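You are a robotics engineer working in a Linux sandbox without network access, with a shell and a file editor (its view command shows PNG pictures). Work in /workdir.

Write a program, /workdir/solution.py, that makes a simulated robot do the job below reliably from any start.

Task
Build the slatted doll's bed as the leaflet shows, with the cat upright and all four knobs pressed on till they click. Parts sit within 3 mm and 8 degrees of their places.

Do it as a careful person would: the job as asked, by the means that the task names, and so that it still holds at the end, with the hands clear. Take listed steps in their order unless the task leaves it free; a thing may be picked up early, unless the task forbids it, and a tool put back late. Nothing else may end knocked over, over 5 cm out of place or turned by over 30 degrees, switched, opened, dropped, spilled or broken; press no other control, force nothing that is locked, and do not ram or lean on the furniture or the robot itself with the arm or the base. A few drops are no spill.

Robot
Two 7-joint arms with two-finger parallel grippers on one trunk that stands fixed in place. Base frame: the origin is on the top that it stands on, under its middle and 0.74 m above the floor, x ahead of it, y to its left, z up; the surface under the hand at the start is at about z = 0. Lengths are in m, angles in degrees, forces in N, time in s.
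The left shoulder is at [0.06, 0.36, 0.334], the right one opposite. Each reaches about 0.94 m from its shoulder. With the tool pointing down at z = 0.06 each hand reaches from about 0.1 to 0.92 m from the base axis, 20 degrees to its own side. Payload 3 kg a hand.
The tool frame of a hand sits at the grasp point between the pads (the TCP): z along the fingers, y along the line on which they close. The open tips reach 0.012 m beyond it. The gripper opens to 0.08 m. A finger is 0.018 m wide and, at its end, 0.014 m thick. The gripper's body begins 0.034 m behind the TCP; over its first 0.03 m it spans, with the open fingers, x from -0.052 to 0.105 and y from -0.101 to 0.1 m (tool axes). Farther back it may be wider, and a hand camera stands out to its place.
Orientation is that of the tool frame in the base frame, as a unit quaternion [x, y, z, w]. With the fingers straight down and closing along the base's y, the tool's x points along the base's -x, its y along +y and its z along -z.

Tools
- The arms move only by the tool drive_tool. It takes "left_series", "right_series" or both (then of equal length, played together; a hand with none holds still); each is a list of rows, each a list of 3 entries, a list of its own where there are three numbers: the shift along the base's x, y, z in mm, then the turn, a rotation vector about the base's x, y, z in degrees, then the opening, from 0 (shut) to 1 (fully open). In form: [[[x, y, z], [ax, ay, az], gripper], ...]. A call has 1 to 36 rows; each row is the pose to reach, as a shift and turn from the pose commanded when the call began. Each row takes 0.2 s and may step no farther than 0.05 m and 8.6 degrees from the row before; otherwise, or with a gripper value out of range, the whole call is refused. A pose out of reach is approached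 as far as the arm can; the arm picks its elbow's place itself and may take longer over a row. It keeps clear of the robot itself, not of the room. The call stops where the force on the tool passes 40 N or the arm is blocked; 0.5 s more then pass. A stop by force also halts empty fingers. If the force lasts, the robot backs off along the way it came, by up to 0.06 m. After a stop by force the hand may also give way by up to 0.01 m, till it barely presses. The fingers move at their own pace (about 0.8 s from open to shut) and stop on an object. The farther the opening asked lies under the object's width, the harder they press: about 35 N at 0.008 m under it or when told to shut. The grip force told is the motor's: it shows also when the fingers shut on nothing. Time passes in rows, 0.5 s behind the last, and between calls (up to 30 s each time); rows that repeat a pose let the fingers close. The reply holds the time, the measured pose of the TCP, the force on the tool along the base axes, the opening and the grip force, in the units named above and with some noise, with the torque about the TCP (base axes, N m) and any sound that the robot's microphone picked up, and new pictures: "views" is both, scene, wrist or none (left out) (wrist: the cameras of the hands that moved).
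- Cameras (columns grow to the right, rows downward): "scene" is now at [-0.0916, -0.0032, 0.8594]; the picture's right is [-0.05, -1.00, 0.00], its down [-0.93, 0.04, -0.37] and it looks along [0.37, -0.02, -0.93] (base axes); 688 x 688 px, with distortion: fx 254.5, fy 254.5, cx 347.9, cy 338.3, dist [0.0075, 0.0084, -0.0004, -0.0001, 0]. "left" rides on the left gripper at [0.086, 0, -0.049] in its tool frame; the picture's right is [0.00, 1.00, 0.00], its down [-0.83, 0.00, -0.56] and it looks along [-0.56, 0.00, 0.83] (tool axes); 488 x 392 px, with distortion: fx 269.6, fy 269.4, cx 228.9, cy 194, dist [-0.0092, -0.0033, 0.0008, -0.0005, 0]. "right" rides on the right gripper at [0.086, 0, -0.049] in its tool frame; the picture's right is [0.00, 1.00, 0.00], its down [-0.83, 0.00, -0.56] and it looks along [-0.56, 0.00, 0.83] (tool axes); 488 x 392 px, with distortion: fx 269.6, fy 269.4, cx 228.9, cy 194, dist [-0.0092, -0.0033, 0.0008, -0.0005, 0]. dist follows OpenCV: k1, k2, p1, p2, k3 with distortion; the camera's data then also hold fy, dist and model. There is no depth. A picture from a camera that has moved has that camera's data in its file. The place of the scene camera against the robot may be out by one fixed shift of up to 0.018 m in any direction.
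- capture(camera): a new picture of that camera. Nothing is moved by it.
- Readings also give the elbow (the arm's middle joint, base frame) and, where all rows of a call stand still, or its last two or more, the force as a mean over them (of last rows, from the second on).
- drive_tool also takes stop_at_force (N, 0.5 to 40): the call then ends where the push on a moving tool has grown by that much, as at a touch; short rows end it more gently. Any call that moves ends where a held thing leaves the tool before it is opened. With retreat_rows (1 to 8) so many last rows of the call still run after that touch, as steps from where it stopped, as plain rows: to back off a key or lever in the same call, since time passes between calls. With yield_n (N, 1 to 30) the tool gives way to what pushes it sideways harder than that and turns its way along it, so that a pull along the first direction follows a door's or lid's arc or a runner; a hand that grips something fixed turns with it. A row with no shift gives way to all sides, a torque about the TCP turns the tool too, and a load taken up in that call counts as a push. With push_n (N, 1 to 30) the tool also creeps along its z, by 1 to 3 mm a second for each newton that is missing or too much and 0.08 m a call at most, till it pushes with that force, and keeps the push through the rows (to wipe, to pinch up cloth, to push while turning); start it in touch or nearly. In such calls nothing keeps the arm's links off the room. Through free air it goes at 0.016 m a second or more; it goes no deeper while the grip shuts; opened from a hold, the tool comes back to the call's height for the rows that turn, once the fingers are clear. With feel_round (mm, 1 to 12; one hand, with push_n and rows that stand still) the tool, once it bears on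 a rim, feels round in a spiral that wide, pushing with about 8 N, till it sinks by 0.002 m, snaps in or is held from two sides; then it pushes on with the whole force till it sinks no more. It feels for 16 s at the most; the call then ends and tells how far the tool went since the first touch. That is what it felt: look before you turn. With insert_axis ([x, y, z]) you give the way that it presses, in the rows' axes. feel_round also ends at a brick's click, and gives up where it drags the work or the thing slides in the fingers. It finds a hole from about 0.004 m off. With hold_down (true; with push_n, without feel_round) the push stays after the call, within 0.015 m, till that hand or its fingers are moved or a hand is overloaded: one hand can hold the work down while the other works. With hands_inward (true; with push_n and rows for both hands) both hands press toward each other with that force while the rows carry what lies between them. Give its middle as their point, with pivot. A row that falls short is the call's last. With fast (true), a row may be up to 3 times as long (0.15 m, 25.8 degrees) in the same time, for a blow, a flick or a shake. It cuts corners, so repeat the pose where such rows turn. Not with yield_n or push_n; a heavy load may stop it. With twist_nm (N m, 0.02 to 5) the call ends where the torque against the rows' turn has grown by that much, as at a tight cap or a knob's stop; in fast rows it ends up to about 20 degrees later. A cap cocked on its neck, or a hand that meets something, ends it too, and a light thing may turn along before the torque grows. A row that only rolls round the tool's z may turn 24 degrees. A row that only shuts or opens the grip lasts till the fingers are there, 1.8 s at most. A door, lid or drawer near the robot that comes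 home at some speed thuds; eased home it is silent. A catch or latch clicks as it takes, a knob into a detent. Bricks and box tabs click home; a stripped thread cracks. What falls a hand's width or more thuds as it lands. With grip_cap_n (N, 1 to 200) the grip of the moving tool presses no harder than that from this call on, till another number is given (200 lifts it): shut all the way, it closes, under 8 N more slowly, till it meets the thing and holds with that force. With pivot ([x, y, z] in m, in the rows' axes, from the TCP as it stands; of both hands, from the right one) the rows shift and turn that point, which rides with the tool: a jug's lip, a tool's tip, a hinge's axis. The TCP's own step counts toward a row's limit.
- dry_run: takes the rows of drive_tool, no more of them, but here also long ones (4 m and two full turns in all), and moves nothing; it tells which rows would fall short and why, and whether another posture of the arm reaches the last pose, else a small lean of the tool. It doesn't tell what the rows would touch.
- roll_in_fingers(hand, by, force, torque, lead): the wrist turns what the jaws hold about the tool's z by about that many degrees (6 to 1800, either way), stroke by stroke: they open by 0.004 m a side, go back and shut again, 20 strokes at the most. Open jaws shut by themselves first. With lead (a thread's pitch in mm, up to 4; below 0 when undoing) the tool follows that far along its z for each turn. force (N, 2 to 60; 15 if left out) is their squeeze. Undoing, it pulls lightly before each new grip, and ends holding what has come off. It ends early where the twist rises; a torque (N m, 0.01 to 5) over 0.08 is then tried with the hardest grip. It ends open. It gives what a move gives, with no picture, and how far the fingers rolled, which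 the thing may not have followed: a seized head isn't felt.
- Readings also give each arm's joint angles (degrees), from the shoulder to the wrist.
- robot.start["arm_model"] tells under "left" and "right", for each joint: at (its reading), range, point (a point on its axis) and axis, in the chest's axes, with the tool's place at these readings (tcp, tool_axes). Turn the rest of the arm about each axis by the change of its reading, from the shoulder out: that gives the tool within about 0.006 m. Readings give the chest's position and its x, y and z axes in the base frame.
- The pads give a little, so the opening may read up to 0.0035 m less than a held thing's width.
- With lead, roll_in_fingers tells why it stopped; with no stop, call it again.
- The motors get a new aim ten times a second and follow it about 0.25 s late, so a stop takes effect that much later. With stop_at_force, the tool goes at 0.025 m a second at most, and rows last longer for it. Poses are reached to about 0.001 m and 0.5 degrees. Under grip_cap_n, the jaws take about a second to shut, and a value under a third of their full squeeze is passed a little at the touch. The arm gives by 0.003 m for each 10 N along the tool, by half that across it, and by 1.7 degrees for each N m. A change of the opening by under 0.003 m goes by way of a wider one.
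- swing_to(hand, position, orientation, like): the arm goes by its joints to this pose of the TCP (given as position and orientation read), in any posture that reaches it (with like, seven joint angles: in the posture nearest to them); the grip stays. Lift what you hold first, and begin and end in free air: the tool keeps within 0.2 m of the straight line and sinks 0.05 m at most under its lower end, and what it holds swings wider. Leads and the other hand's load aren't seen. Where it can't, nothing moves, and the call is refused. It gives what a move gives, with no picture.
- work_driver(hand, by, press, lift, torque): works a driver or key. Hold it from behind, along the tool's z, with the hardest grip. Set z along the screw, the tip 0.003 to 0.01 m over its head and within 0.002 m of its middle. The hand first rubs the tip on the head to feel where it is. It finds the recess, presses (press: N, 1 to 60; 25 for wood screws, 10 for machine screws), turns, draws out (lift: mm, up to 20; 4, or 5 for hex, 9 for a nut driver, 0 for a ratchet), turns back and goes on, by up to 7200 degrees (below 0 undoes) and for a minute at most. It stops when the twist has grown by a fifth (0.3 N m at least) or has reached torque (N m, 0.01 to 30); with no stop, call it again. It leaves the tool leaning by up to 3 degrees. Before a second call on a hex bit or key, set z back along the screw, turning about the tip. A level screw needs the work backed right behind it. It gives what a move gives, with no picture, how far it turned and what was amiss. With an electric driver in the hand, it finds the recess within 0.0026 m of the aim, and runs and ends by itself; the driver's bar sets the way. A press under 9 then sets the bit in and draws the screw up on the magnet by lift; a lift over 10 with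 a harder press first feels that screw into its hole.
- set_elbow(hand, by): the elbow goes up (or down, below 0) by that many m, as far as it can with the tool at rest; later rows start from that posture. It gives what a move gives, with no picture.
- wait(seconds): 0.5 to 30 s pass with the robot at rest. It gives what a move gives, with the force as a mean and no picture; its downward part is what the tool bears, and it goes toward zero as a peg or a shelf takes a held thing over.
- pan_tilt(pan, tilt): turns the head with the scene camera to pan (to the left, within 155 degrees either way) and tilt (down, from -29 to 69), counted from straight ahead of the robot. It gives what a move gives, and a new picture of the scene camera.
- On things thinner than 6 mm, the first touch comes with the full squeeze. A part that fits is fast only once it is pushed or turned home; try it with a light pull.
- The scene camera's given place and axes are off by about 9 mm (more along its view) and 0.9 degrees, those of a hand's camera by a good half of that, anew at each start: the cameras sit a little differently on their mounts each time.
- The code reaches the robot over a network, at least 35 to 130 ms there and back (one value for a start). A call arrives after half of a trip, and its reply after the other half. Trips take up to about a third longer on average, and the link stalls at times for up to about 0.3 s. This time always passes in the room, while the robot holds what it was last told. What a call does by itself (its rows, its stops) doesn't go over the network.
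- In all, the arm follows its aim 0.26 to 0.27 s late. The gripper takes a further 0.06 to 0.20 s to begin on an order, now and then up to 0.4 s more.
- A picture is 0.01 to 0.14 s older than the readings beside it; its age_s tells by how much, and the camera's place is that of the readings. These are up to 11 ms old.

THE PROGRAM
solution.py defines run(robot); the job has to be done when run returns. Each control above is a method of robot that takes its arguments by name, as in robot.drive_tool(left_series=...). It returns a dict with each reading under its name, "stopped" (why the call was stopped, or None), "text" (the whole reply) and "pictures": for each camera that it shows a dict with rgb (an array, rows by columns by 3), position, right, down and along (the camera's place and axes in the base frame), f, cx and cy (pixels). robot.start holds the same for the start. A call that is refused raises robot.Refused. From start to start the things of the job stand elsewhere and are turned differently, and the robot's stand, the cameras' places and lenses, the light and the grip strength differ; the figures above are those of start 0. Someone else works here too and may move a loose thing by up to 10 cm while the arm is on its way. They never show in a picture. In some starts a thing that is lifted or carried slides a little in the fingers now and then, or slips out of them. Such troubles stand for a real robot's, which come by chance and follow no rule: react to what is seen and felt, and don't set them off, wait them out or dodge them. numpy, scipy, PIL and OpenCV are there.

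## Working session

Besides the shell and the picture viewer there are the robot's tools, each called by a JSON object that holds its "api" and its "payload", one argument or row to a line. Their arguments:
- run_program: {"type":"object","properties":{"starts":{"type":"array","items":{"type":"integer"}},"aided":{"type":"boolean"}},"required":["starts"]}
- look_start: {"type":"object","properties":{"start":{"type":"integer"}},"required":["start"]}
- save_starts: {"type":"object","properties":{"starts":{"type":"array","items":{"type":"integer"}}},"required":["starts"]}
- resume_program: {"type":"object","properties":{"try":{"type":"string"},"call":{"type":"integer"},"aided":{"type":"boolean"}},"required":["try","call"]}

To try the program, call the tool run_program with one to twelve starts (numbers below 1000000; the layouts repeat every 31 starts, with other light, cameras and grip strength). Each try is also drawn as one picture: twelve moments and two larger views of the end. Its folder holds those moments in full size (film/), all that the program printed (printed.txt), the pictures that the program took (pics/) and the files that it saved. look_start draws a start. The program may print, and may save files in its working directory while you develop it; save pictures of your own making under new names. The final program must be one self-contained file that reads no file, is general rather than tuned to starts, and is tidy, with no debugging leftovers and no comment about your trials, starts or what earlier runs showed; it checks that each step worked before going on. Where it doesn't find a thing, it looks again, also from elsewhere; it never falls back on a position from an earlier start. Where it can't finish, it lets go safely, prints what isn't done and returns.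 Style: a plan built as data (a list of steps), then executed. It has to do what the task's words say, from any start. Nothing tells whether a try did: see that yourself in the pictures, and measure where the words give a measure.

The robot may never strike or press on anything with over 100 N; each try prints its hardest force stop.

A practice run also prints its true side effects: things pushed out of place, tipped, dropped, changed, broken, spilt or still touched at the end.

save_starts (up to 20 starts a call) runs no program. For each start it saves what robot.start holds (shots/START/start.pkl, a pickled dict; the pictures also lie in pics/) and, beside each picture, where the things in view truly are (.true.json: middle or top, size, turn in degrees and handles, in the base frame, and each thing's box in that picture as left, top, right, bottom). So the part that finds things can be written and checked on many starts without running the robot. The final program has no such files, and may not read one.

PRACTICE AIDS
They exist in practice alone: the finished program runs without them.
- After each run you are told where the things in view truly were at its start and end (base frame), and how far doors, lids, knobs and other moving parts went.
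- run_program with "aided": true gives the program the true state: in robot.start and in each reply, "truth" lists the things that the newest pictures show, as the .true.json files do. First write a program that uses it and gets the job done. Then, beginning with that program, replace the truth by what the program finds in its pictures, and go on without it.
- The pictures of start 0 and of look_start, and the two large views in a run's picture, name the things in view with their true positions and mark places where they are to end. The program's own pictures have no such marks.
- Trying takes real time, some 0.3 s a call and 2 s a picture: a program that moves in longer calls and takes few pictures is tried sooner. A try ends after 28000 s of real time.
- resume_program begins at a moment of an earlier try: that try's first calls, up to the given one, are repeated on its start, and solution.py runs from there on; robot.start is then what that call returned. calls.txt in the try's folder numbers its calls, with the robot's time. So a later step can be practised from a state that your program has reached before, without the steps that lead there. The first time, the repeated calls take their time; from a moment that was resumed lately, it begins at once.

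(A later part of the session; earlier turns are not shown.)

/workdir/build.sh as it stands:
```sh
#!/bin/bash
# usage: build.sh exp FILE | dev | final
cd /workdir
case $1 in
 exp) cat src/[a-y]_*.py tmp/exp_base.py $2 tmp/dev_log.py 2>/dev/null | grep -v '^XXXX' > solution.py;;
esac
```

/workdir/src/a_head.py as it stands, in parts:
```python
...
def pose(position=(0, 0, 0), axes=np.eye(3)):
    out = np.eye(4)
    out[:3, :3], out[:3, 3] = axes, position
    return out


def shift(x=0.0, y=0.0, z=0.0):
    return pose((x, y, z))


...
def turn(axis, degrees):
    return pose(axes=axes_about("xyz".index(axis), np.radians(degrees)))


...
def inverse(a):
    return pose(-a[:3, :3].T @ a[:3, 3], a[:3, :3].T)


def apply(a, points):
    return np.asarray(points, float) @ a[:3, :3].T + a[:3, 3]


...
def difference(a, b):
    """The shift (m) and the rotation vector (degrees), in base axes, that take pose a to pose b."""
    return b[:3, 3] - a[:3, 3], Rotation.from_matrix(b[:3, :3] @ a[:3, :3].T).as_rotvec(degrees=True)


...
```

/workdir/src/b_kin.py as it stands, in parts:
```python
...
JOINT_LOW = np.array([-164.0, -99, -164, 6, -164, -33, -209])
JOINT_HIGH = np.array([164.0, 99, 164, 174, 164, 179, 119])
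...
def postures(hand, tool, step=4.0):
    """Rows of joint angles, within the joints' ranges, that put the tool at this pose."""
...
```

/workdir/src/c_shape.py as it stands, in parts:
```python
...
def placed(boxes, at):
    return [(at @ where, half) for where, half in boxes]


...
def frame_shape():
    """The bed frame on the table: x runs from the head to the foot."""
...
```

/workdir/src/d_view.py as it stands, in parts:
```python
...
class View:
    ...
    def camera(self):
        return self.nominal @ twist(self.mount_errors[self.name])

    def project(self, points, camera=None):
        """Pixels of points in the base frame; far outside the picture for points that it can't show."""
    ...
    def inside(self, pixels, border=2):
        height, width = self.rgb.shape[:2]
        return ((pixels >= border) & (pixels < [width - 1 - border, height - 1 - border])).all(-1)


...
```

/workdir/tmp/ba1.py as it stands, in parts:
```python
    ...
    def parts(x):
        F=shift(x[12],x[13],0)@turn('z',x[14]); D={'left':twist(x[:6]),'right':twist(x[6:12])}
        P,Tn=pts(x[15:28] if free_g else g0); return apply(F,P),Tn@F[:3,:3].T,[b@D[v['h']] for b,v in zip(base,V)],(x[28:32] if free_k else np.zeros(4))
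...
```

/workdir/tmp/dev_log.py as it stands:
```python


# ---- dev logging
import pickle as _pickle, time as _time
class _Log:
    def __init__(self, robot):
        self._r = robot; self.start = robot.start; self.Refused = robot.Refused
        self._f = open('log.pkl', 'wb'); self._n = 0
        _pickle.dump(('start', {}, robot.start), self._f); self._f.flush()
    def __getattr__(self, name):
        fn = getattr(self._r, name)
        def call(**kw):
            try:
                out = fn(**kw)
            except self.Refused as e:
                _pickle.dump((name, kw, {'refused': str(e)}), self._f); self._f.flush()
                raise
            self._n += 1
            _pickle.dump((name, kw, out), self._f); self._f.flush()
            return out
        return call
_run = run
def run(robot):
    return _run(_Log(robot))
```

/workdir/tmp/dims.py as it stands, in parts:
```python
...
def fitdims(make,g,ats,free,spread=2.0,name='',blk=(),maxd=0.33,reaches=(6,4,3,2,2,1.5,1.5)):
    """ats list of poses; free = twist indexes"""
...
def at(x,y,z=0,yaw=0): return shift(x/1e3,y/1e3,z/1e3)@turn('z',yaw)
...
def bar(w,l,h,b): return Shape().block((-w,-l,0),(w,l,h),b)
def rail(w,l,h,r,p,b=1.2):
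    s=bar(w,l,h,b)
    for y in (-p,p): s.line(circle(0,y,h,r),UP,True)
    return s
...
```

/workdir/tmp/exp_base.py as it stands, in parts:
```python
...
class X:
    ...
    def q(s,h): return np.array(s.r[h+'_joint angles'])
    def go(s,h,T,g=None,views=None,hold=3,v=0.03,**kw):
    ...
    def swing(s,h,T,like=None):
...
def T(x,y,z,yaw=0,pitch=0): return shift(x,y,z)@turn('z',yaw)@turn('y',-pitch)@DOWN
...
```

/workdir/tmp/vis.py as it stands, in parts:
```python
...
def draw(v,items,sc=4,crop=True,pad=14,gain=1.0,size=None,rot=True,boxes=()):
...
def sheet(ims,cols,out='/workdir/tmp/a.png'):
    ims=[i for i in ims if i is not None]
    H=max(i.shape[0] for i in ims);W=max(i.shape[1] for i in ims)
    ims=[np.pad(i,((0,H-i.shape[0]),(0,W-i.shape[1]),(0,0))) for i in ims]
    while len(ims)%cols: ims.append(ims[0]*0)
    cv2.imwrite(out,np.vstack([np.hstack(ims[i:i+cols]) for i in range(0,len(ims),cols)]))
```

View /workdir/tmp/a.png

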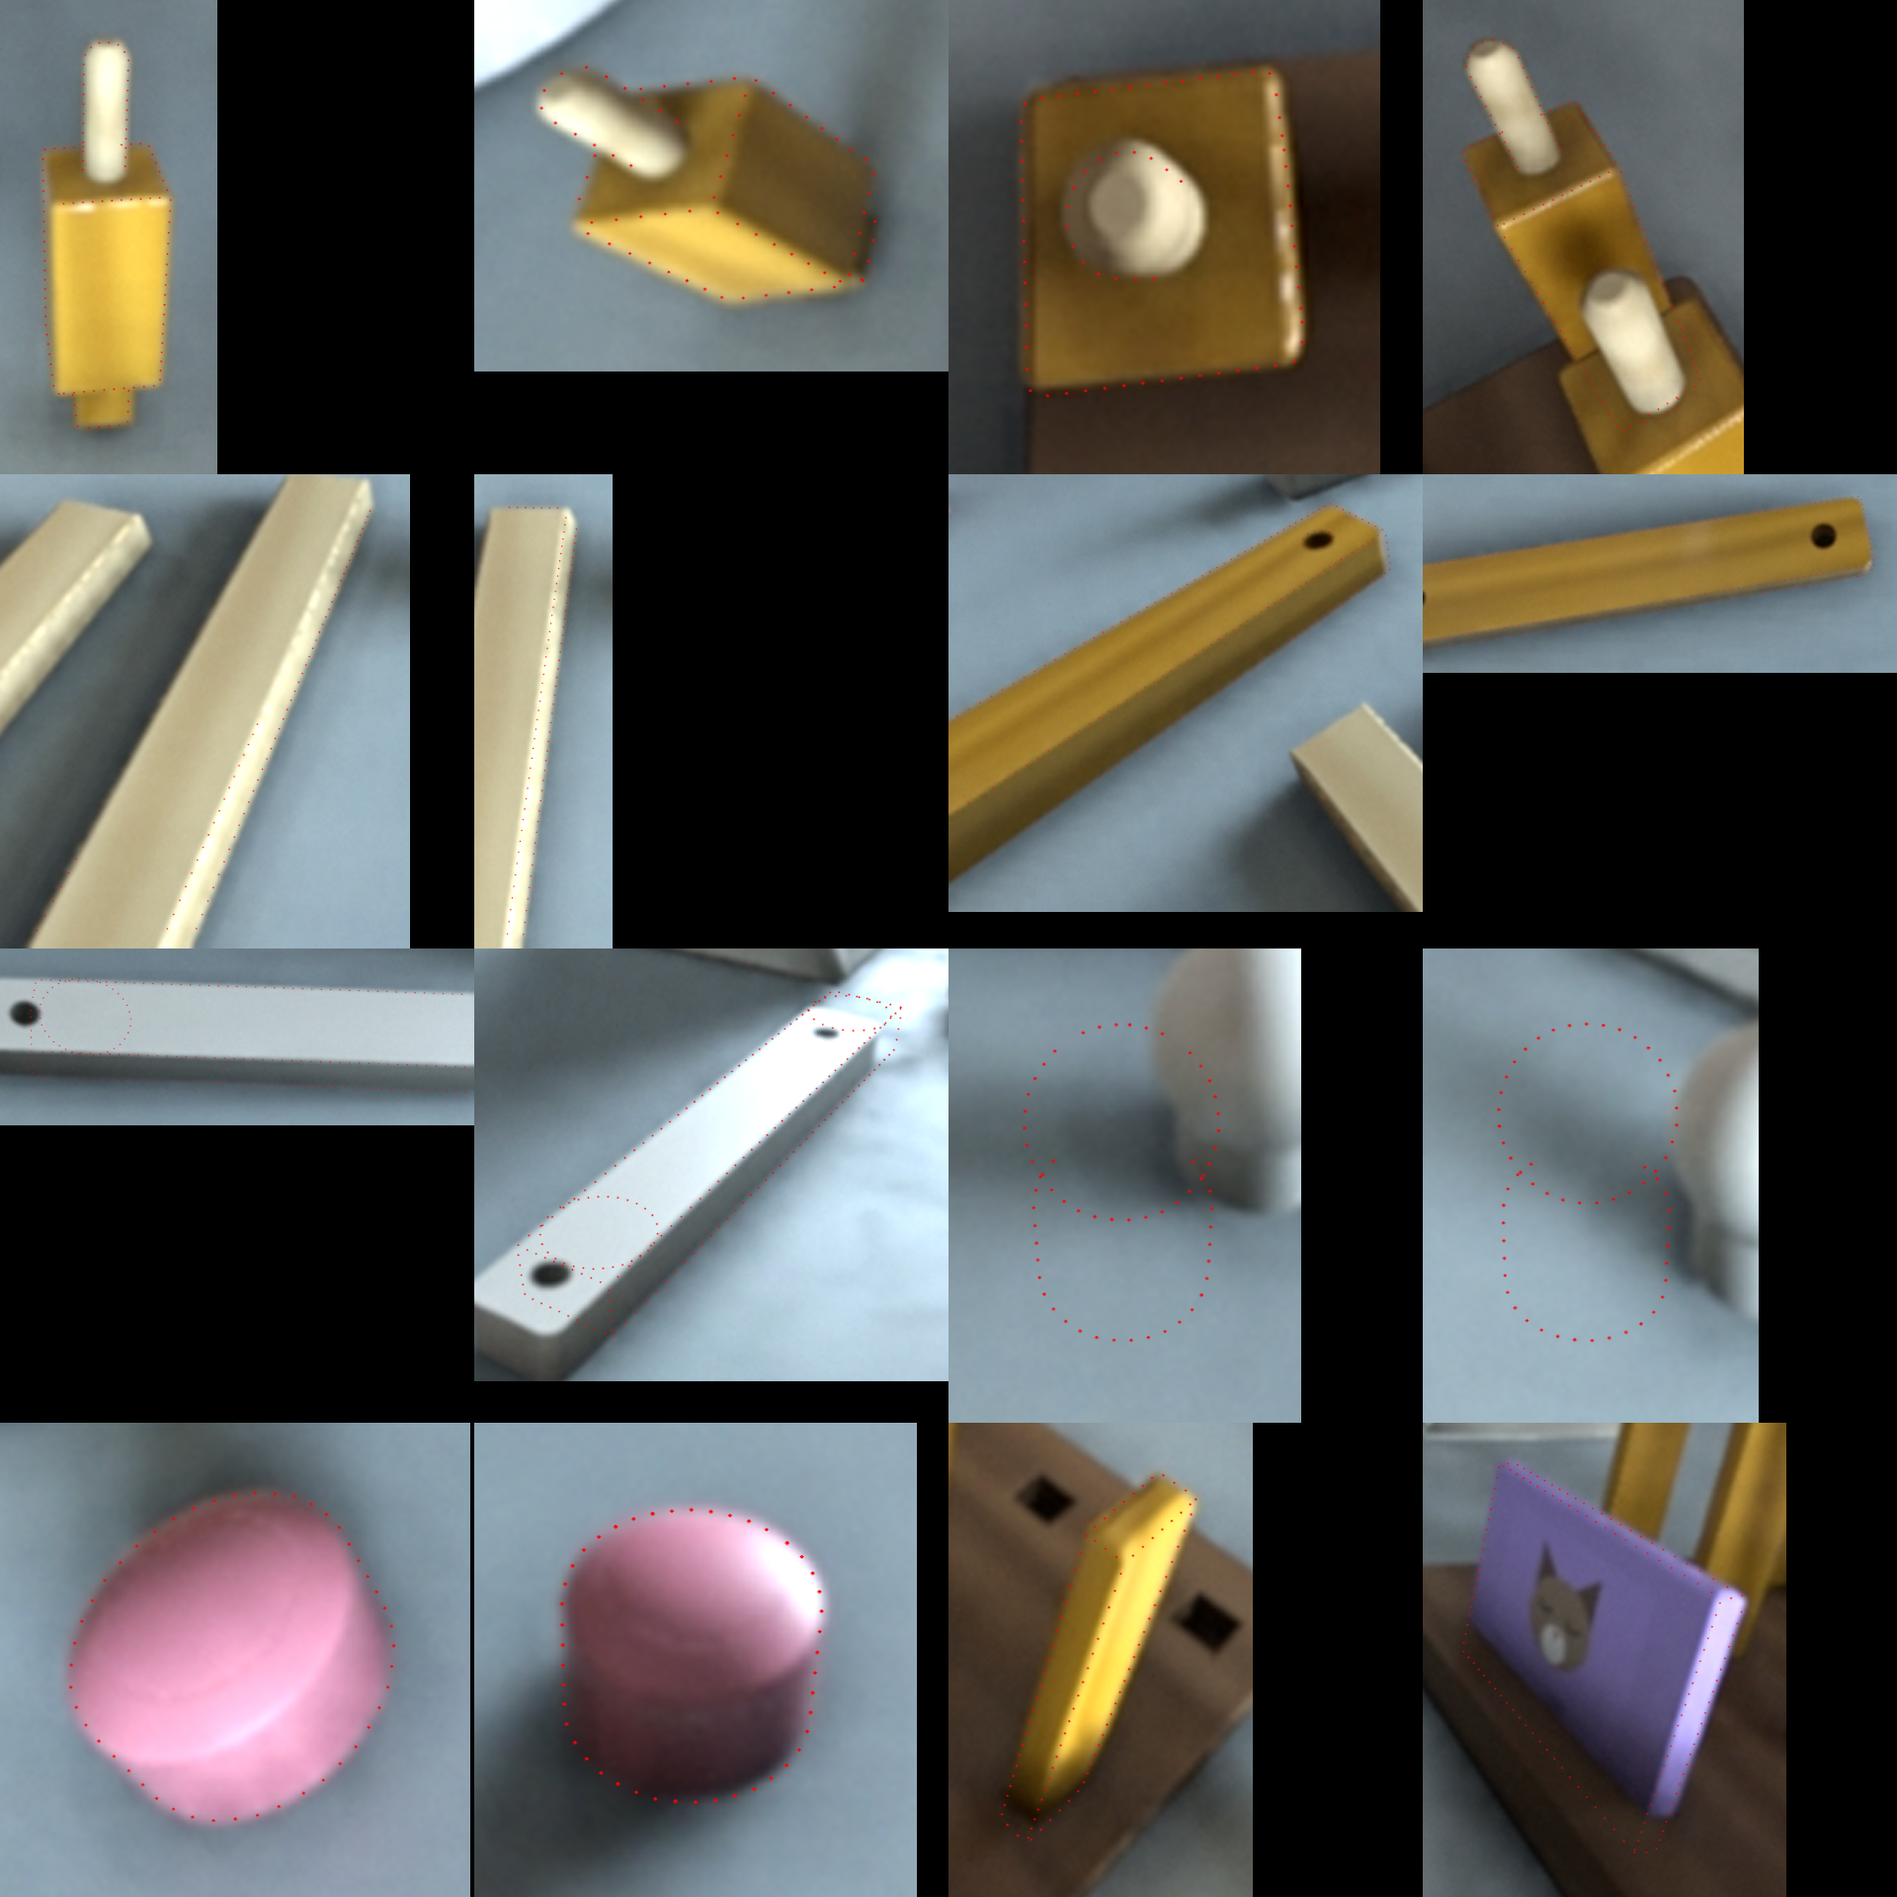

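```bash
cd /workdir; cat > tmp/dims2.py <<'E'
from dims import *
FR=placed(frame_shape().boxes,at(315.33,71.2,0,-93.26))
ims=[]
def show(S,A,n=2,k=0,size=400):
    a=A[0]
    vs=sorted([v for v in V if v.inside(v.project(a[:3,3]),30)],key=lambda v:np.linalg.norm(v.camera[:3,3]-a[:3,3]))
    for v in vs[k:k+n]: ims.append(draw(v,[(S,a)],sc=5,size=size,gain=1.4))
S,A=fitdims(lambda w,l,h:rail(w,l,h,4.7,72),dict(w=13,l=88,h=16),[at(494,-349,0,-2.6)],(0,1,5),name='foot rail',reaches=(8,6,4,3,2,2,1.5))
S,A=fitdims(rail,dict(w=13,l=88,h=16,r=4.7,p=72),A,(0,1,5),name='foot rail',reaches=(3,2,2,1.5)); show(S,A,1)
S,A=fitdims(ball,dict(rn=8,hn=12,R=12,zc=22),[at(466,-41),at(451,102)],(0,1),name='ball',reaches=(6,4,3,2,2,1.5),blk=FR); show(S,A,3)
up=[b for x,y in [(346,407),(350,356),(354,304),(358,252)] for b in placed(bar(4,10,107,1).boxes,at(x,y,6,-85))]+[b for x,y in [(407,412),(412,361)] for b in placed(bar(11,11,126,1).boxes,at(x,y,6,-85))]+placed(bar(52,3,67,1).boxes,at(289,327,6,-85))
S,A=fitdims(holder,dict(a=103,b=86,h=21,hx=78,hy=62,hp=52,m=6.5),[at(352,330,0,-85.3)],(0,1,5),name='holder',reaches=(8,6,4,3,2,2,1.5),blk=FR+up,maxd=0.4); show(S,A,4,1)
H=A[0]
for p in [(345.15,408.16),(350.2,355.95),(354.33,303.49),(358.5,251.87),(407.49,412.77),(411.85,360.82),(288.67,326.69)]: print(apply(inverse(H),np.r_[p,0]/1e3)*1e3)
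sheet(ims,4)
E
cd tmp; python3 dims2.py
```

```text
foot rail {'w': 13.48, 'l': 87.99, 'h': 16.31} agree 0.94
    [ 494.29 -350.11    0.  ] [-2.51  0.    0.  ]
foot rail {'w': 13.47, 'l': 87.63, 'h': 16.35, 'r': 4.72, 'p': 71.6} agree 0.94
    [ 494.26 -349.76    0.  ] [-2.53  0.    0.  ]
ball {'rn': 7.68, 'hn': 11.89, 'R': 10.75, 'zc': 22.67} agree 0.69
    [466.55 -40.3    0.  ] [0. 0. 0.]
    [451.96 101.44   0.  ] [0. 0. 0.]
holder {'a': 100.76, 'b': 85.6, 'h': 18.28, 'hx': 81.32, 'hy': 61.95, 'hp': 51.83, 'm': 6.92} agree 0.8
    [351.72 332.83   0.  ] [-85.23   0.     0.  ]
[-75.6134  -0.2792   0.    ]
[-23.1642   0.4076   0.    ]
[29.4575  0.1567  0.    ]
[81.2455  0.0157  0.    ]
[-75.0185  62.2282   0.    ]
[-22.8859  62.249    0.    ]
[  0.8728 -63.3444   0.    ]
```

View /workdir/tmp/a.png

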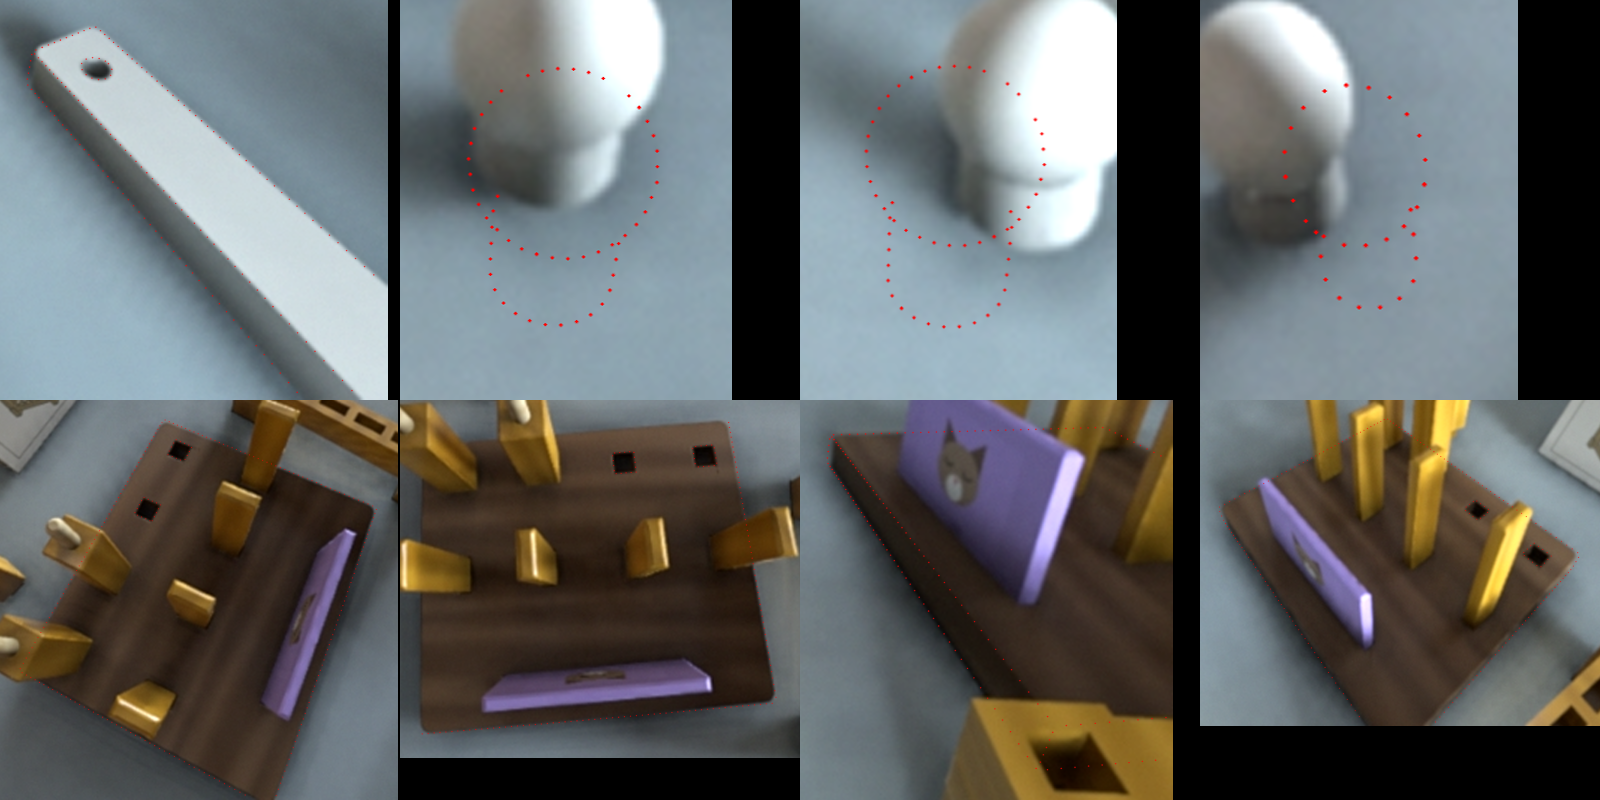

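```bash
cd /workdir/tmp; sed -i 's/\[at(466,-41),at(451,102)\]/[at(478,-40),at(462,102)]/; s/dict(a=103,b=86,h=21,hx=78,hy=62,hp=52,m=6.5),\[at(352,330,0,-85.3)\]/dict(a=103,b=86,h=18,hx=78,hy=62,hp=52,m=7),[at(352,329.9,0,-85.23)]/; s/name=.holder.,reaches=(8,6,4,3,2,2,1.5)/name="holder",reaches=(3,2,2,1.5)/; s/show(S,A,4,1)/show(S,A,1,2,640)/; s/; show(S,A,1)$//' dims2.py; python3 dims2.py
```

```text
foot rail {'w': 13.48, 'l': 87.99, 'h': 16.31} agree 0.94
    [ 494.29 -350.11    0.  ] [-2.51  0.    0.  ]
foot rail {'w': 13.47, 'l': 87.63, 'h': 16.35, 'r': 4.72, 'p': 71.6} agree 0.94
    [ 494.26 -349.76    0.  ] [-2.53  0.    0.  ]
ball {'rn': 8.36, 'hn': 11.89, 'R': 12.82, 'zc': 22.97} agree 0.65
    [481.46 -39.04   0.  ] [0. 0. 0.]
    [464.92  98.42   0.  ] [0. 0. 0.]
holder {'a': 104.07, 'b': 85.59, 'h': 18.16, 'hx': 78.07, 'hy': 61.99, 'hp': 51.88, 'm': 6.91} agree 0.79
    [351.97 329.55   0.  ] [-85.2   0.    0. ]
[-78.9067  -0.2077   0.    ]
[-26.4572   0.4516   0.    ]
[26.1644  0.1732  0.    ]
[77.9523  0.005   0.    ]
[-78.2791  62.2994   0.    ]
[-26.1464  62.2929   0.    ]
[ -2.4536 -63.3129   0.    ]
```

View /workdir/tmp/a.png

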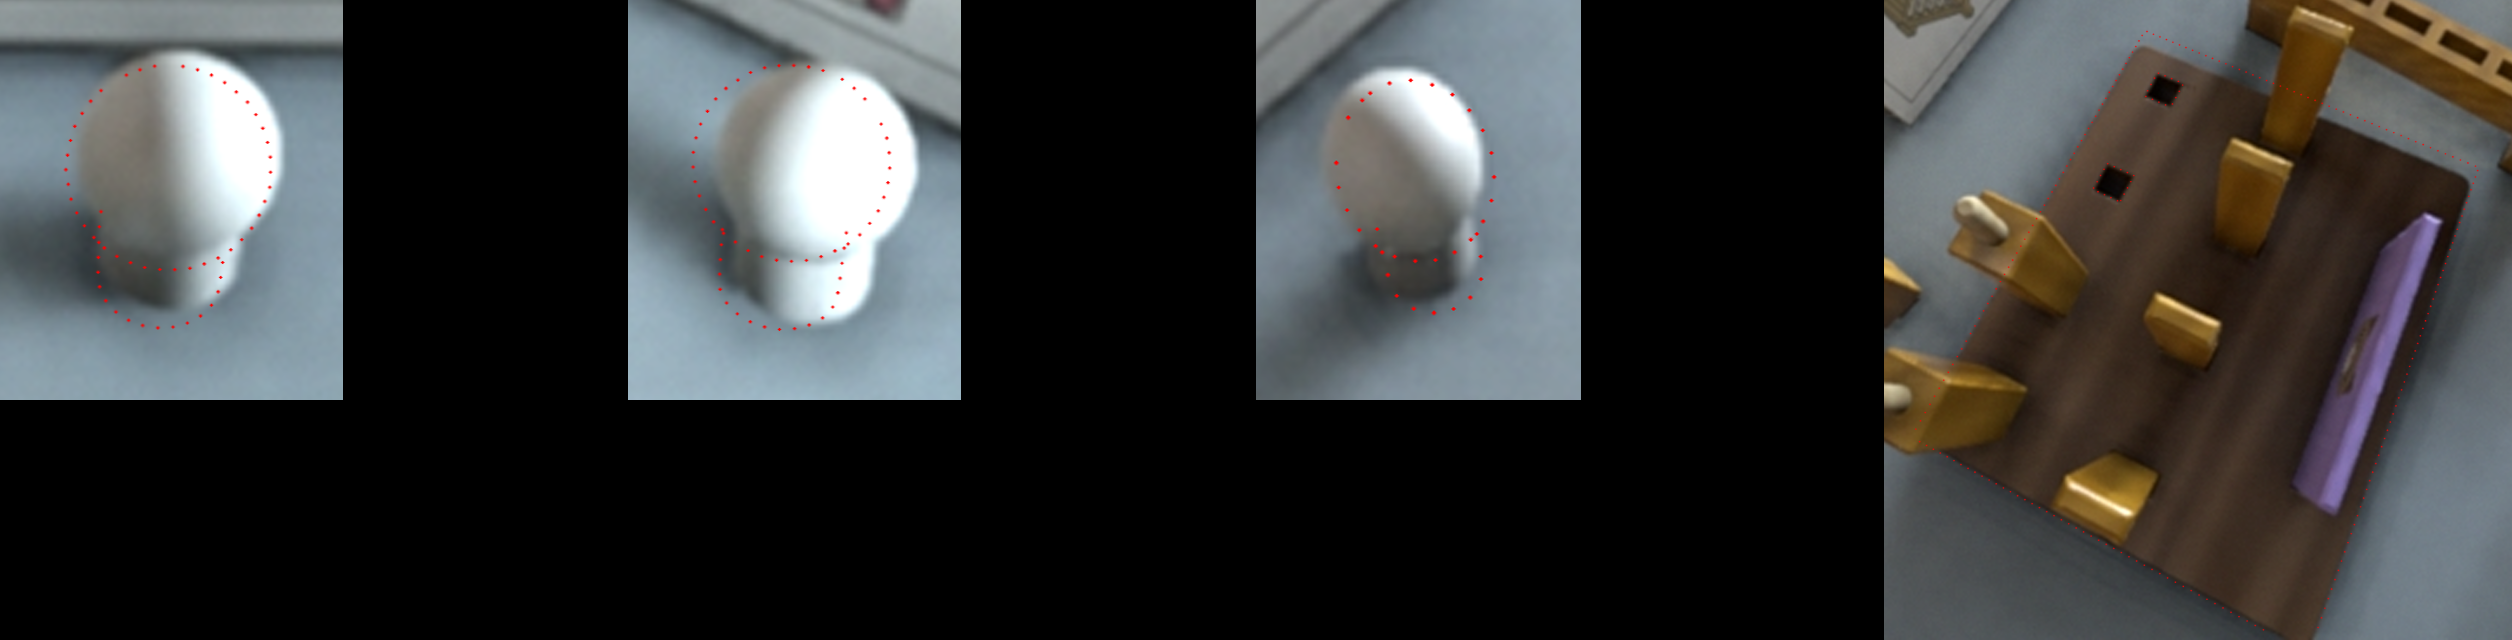

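```bash
cd /workdir/tmp; sed -i 's/dict(rn=8,hn=12,R=12,zc=22),\[at(478,-40),at(462,102)\]/dict(rn=8,hn=12,R=12,zc=22),[at(484,-41.5),at(465,98)]/; s/dict(a=103,b=86,/dict(a=96,b=84,/; s/name=.ball.,reaches=(6,4,3,2,2,1.5)/name="ball",reaches=(4,4,3,3,3,2,2,1.5)/;s/show(S,A,3)/show(S,A,2)/' dims2.py; python3 dims2.py | tail -n +5 | head -5
```

```text
ball {'rn': 9.49, 'hn': 11.97, 'R': 13.07, 'zc': 20.93} agree 0.84
    [485.41 -40.24   0.  ] [0. 0. 0.]
    [466.22  98.82   0.  ] [0. 0. 0.]
holder {'a': 96.98, 'b': 85.57, 'h': 18.23, 'hx': 77.82, 'hy': 61.86, 'hp': 51.83, 'm': 6.91} agree 0.78
    [352.03 329.26   0.  ] [-85.12   0.     0.  ]
```

View /workdir/tmp/a.png

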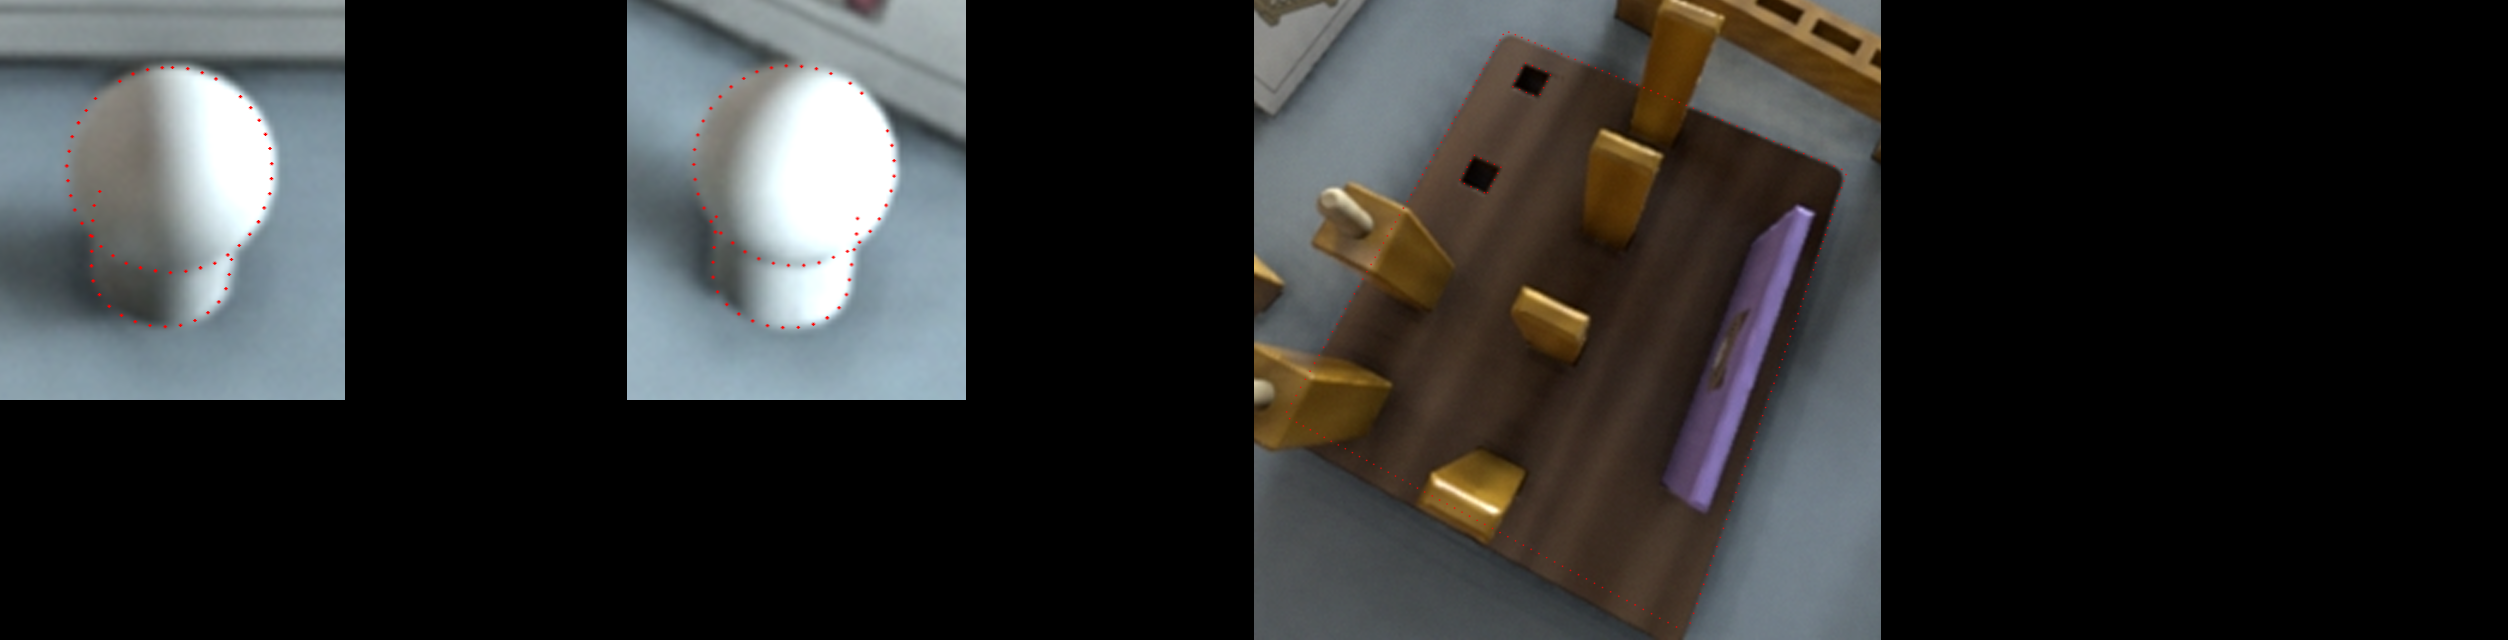

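```bash
cd /workdir
cat >> tmp/exp_base.py <<'E'
def best(h,Tt,near=None):
    Q=postures(h,Tt,2.0)
    if not len(Q): return None
    m=np.minimum(Q-JOINT_LOW,JOINT_HIGH-Q)
    c=(np.maximum(0,20-m)**2).sum(1)*0.05+np.abs(Q[:,2])*0.3+np.abs(Q[:,4])*0.1
    if near is not None: c+=0.05*np.abs(Q-near).sum(1)
    return Q[c.argmin()]
def jump(s,h,Tt): s.swing(h,Tt,best(h,Tt,s.q(h)))
def fix(s,h,Tt,n=3,tol=0.00015,**kw):
    d,w=difference(s.at(h),Tt)
    for i in range(n):
        d,w=difference(s.at(h),Tt)
        if np.linalg.norm(d[:2])<tol and np.linalg.norm(w)<0.12 and abs(d[2])<0.0005: break
        s.r=s.robot.drive_tool(**{h+'_series':[[list(d*1000),list(w),s.g[h]]]*3})
        s.cmd[h]=pose(s.cmd[h][:3,3]+d,Rotation.from_rotvec(w,degrees=True).as_matrix()@s.cmd[h][:3,:3])
        e=difference(Tt,s.at(h)); print('  fix',(e[0]*1000).round(2),e[1].round(2))
def rel(s,h,d,step=1.0,g=None,hold=2,tag='',ref=None,**kw):
    if g is not None: s.g[h]=g
    d=np.array(d,float); n=max(1,int(np.ceil(np.linalg.norm(d)/step)))
    rows=[[list(d*k/n),[0,0,0],s.g[h]] for k in range(1,n+1)]; rows+=[rows[-1]]*hold
    t0=s.r['t']; s.r=s.robot.drive_tool(**{h+'_series':rows},**kw)
    s.cmd[h]=shift(*d/1000)@s.cmd[h]
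    if s.r['stopped'] or 'push_n' in kw or 'yield_n' in kw: s.cmd[h]=s.at(h)
    p=s.at(h)[:3,3]*1000 if ref is None else (s.at(h)[:3,3]-ref[:3,3])*1000
    extra=[l for l in s.r['text'].split('\n') if not l.startswith(('left','right','t:','chest','head'))]
    print(' ',tag,p.round(2),'F',s.r[h+'_ft_force'],s.r[h+'_ft_torque'],'w',s.r[h+'_grip_width'],s.r[h+'_finger_force'],'dt%.1f'%(s.r['t']-t0),extra)
X.jump=jump;X.fix=fix;X.rel=rel
F0=shift(0.31533,0.0712,0)@turn('z',-93.26)
E
cat > tmp/e3.py <<'E'
def run(robot):
    x=X(robot); h='right'
    x.jump('left',T(0.42,0.45,0.36))
    P=T(0.30578,-0.21681,0.0135,-0.3)
    x.jump(h,shift(0,0,0.1)@P@shift(-0.04,0,0))
    x.go(h,shift(0,0,0.05)@P,g=0.45,views='wrist')
    x.go(h,P); x.fix(h,P)
    x.rel(h,[0,0,0],g=0,tag='shut',views='wrist',ref=P)
    x.rel(h,[0,0,100],step=20,tag='lift',views='wrist',ref=P)
    def place(k,dx=0,dy=0,z=0.05+0.0135+0.002): 
        p=apply(F0,[k*0.04+dx/1e3,dy/1e3,z]); return T(*p,-3.26)
    x.jump(h,place(2,z=0.12)); 
    x.go(h,place(2,z=0.075),views='wrist')
    for dx,dy in [(0,0),(0.6,0),(-0.6,0),(1.1,0),(-1.1,0),(1.8,0),(0,0.6),(0,-0.6),(0,1.1),(0,-1.1),(0,1.8)]:
        print('offset',dx,dy)
        Q=place(2,dx,dy); x.go(h,Q); x.fix(h,Q)
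        x.rel(h,[0,0,-16],step=0.8,stop_at_force=4,tag='down',ref=Q)
        x.rel(h,[0,0,0],tag='rest',ref=Q)
        x.go(h,place(2,dx,dy,0.07))
    for dx,dy in [(1.8,0),(1.5,1.5)]:
        print('feel offset',dx,dy)
        Q=place(2,dx,dy); x.go(h,Q); x.fix(h,Q)
        x.rel(h,[0,0,0],hold=4,push_n=5,feel_round=3,tag='feel',ref=Q)
        x.rel(h,[0,0,0],tag='rest',ref=Q,views='wrist')
        x.rel(h,[0,0,15],step=5,tag='up',ref=Q)
    Q=place(2); x.go(h,Q); x.fix(h,Q)
    x.rel(h,[0,0,-16],step=0.8,stop_at_force=4,tag='down',ref=Q)
    x.rel(h,[0,0,0],g=0.34,tag='open',ref=Q,views='wrist')
    x.rel(h,[0,0,100],step=20,tag='up',ref=Q,views='wrist')
    x.jump(h,T(0.42,-0.3,0.3,80))
    x.jump(h,T(0.2,0.2,0.3,-60))
    x.jump(h,T(0.42,-0.3,0.3,0))
E
./build.sh exp tmp/e3.py
```

```text
(no output)
```

{"api": "run_program", "payload": {
  "starts": [0]
}}

```text
start 0: the program ran to its end; ended at 196 s after 112 calls; force stops 0; side effects: none; picture: runs/007_start0/film.png
truly, at the start (base frame, m): doll bed frame middle [0.315, 0.071, 0.025], turned -93.0 degrees; bed lath middle [0.301, -0.094, 0.006], turned -90.0 degrees; bed lath middle [0.286, -0.163, 0.006], turned -95.0 degrees; bed lath middle [0.305, -0.217, 0.006], turned -90.0 degrees; bed lath middle [0.129, -0.014, 0.006], turned 0.0 degrees; bed lath middle [0.146, -0.214, 0.006], turned 174.0 degrees; headboard slat middle [0.346, 0.407, 0.06], turned -85.0 degrees; headboard slat middle [0.35, 0.356, 0.06], turned -85.0 degrees; headboard slat middle [0.354, 0.304, 0.06], turned -85.0 degrees; headboard slat middle [0.358, 0.252, 0.06], turned -85.0 degrees; footboard panel middle [0.29, 0.327, 0.04], turned -85.0 degrees; tall bed post middle [0.407, 0.412,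 0.069], turned -85.0 degrees; tall bed post middle [0.412, 0.361, 0.069], turned -85.0 degrees; head rail middle [0.425, -0.178, 0.008], turned -170.0 degrees; short bed post middle [0.474, 0.4, 0.043], turned -10.0 degrees; short bed post middle [0.187, 0.266, 0.043], turned -83.0 degrees
truly, at the end (base frame, m): doll bed frame middle [0.312, 0.07, 0.025], turned -95.0 degrees; bed lath middle [0.301, -0.094, 0.006], turned -90.0 degrees; bed lath middle [0.286, -0.163, 0.006], turned -95.0 degrees; bed lath middle [0.309, -0.008, 0.053], turned -93.0 degrees; bed lath middle [0.129, -0.014, 0.006], turned 0.0 degrees; bed lath middle [0.146, -0.214, 0.006], turned 174.0 degrees; headboard slat middle [0.346, 0.407, 0.06], turned -85.0 degrees; headboard slat middle [0.35, 0.356, 0.06], turned -85.0 degrees; headboard slat middle [0.354, 0.304, 0.06], turned -85.0 degrees; headboard slat middle [0.358, 0.252, 0.06], turned -85.0 degrees; footboard panel middle [0.29, 0.327, 0.04], turned -85.0 degrees; tall bed post middle [0.407, 0.412, 0.069], turned -85.0 degrees; tall bed post middle [0.412, 0.361, 0.069], turned -85.0 degrees; head rail middle [0.425, -0.178, 0.008], turned -170.0 degrees; short bed post middle [0.474, 0.4, 0.043], turned -10.0 degrees; short bed post middle [0.187, 0.266, 0.043], turned -83.0 degrees
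0.4] None [0.0, -0.5, -0.2] 0.0192
feel offset 1.8 0
right [ 0.3107 -0.0105  0.0655] err [ 1.2217 -0.8324  0.5   ] [-0.45  0.13 -0.18] [ 50.   14.3   3.5 149.6  -3.8  16.6  60.5] None [0.0, 0.0, -0.4] 0.0192
  fix [-0.38 -1.03  0.5 ] [ 0.    0.11 -0.18]
  fix [-0.48  0.27 -0.6 ] [-0.01 -0.46  0.4 ]
  fix [ 0.62 -0.13  0.4 ] [ 0.    0.11 -0.18]
  feel [-2.38  0.97 -9.4 ] F [-1.2, -0.5, 4.1] [-0.01, 0.04, 0.11] w 0.0192 34.9 dt18.0 ['the right tool went since the first touch: [-0.003, 0.001, -0.0009]']
  rest [-2.38  0.97 -9.4 ] F [-1.3, 1.7, 3.3] [-0.02, 0.01, 0.08] w 0.0192 35.5 dt1.2 []
  up [-1.88 -0.33  5.8 ] F [0.2, 0.2, 0.0] [0.01, -0.03, -0.04] w 0.0192 35.0 dt1.5 []
feel offset 1.5 1.5
right [ 0.3122 -0.0103  0.0655] err [ 0.9071 -0.6466 -0.5   ] [-0.23 -0.11 -1.21] [ 50.1  14.6   3.3 149.5  -3.6  16.1  61.3] None [-0.3, -0.8, 0.1] 0.0192
  fix [-0.59  0.45  0.9 ] [0.01 0.23 0.05]
  fix [-0.49 -0.45 -0.2 ] [0.01 0.23 0.05]
  fix [ 0.41 -0.55 -0.3 ] [ 0.11 -0.23  0.05]
  feel [-2.19  3.05 -6.3 ] F [-3.7, -4.1, 7.4] [-0.02, 0.0, 0.16] w 0.0192 35.2 dt17.4 ['the right tool went since the first touch: [-0.0031, 0.0027, -0.0031]']
  rest [-1.89  3.15 -6.3 ] F [-2.1, -5.3, 7.8] [-0.04, -0.06, 0.23] w 0.0192 35.2 dt1.1 []
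  up [-1.79  3.15  6.6 ] F [-0.4, -0.1, 0.1] [-0.01, 0.0, -0.02] w 0.0192 35.4 dt1.6 []
right [ 0.3108 -0.0087  0.0655] err [ 0.6194 -0.0295 -2.4   ] [ 0.35  0.1  -0.18] [ 49.7  15.1   4.  149.5  -2.9  15.3  59.7] None [-0.4, 0.4, -0.5] 0.0192
  fix [-0.28  0.97  0.4 ] [-0.23  0.12 -0.18]
  fix [ 0.62 -0.23  0.3 ] [0.23 0.11 0.4 ]
  fix [-0.58 -0.43  0.1 ] [-0.24 -0.34 -0.18]
  down [-0.58  0.67 -5.1 ] F [0.6, -1.0, 0.2] [-0.01, -0.07, -0.02] w 0.0192 34.9 dt2.4 ["stopped in row 9 (right hand): the force on the tool changed by as much as was asked; the commanded pose now lies on the row's line, as far along as the tool got"]
  open [-0.58  0.67 -5.1 ] F [0.4, 1.3, 0.4] [0.0, 0.0, -0.01] w 0.027 0.1 dt1.4 []
  up [-0.78  0.17 95.1 ] F [0.3, 0.2, -0.4] [0.02, -0.03, -0.01] w 0.027 0.0 dt1.9 []
swing right [ 0.42 -0.3   0.3 ] err [ 0.  -0.1 -0.1] [-0.09 -0.07 -0.14] [ 11.1 -30.6  -1.6 153.8  -1.   56.7 -69.6] [ 10.5765 -30.5585  -1.0902 153.7264  -0.6622  56.8294 -70.    ] None 3.799999999999983
refused it found no way there; nothing moved
swing right [ 0.42 -0.3   0.3 ] err [-0.2 -0.3 -0.4] [-0.23 -0.11 -0.11] [  9.5 -30.6   0.  153.8  -0.3  56.7   9.8] [ 10.5765 -30.5585  -1.0902 153.7264  -0.6622  56.8294  10.    ] None 2.700000000000017
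```

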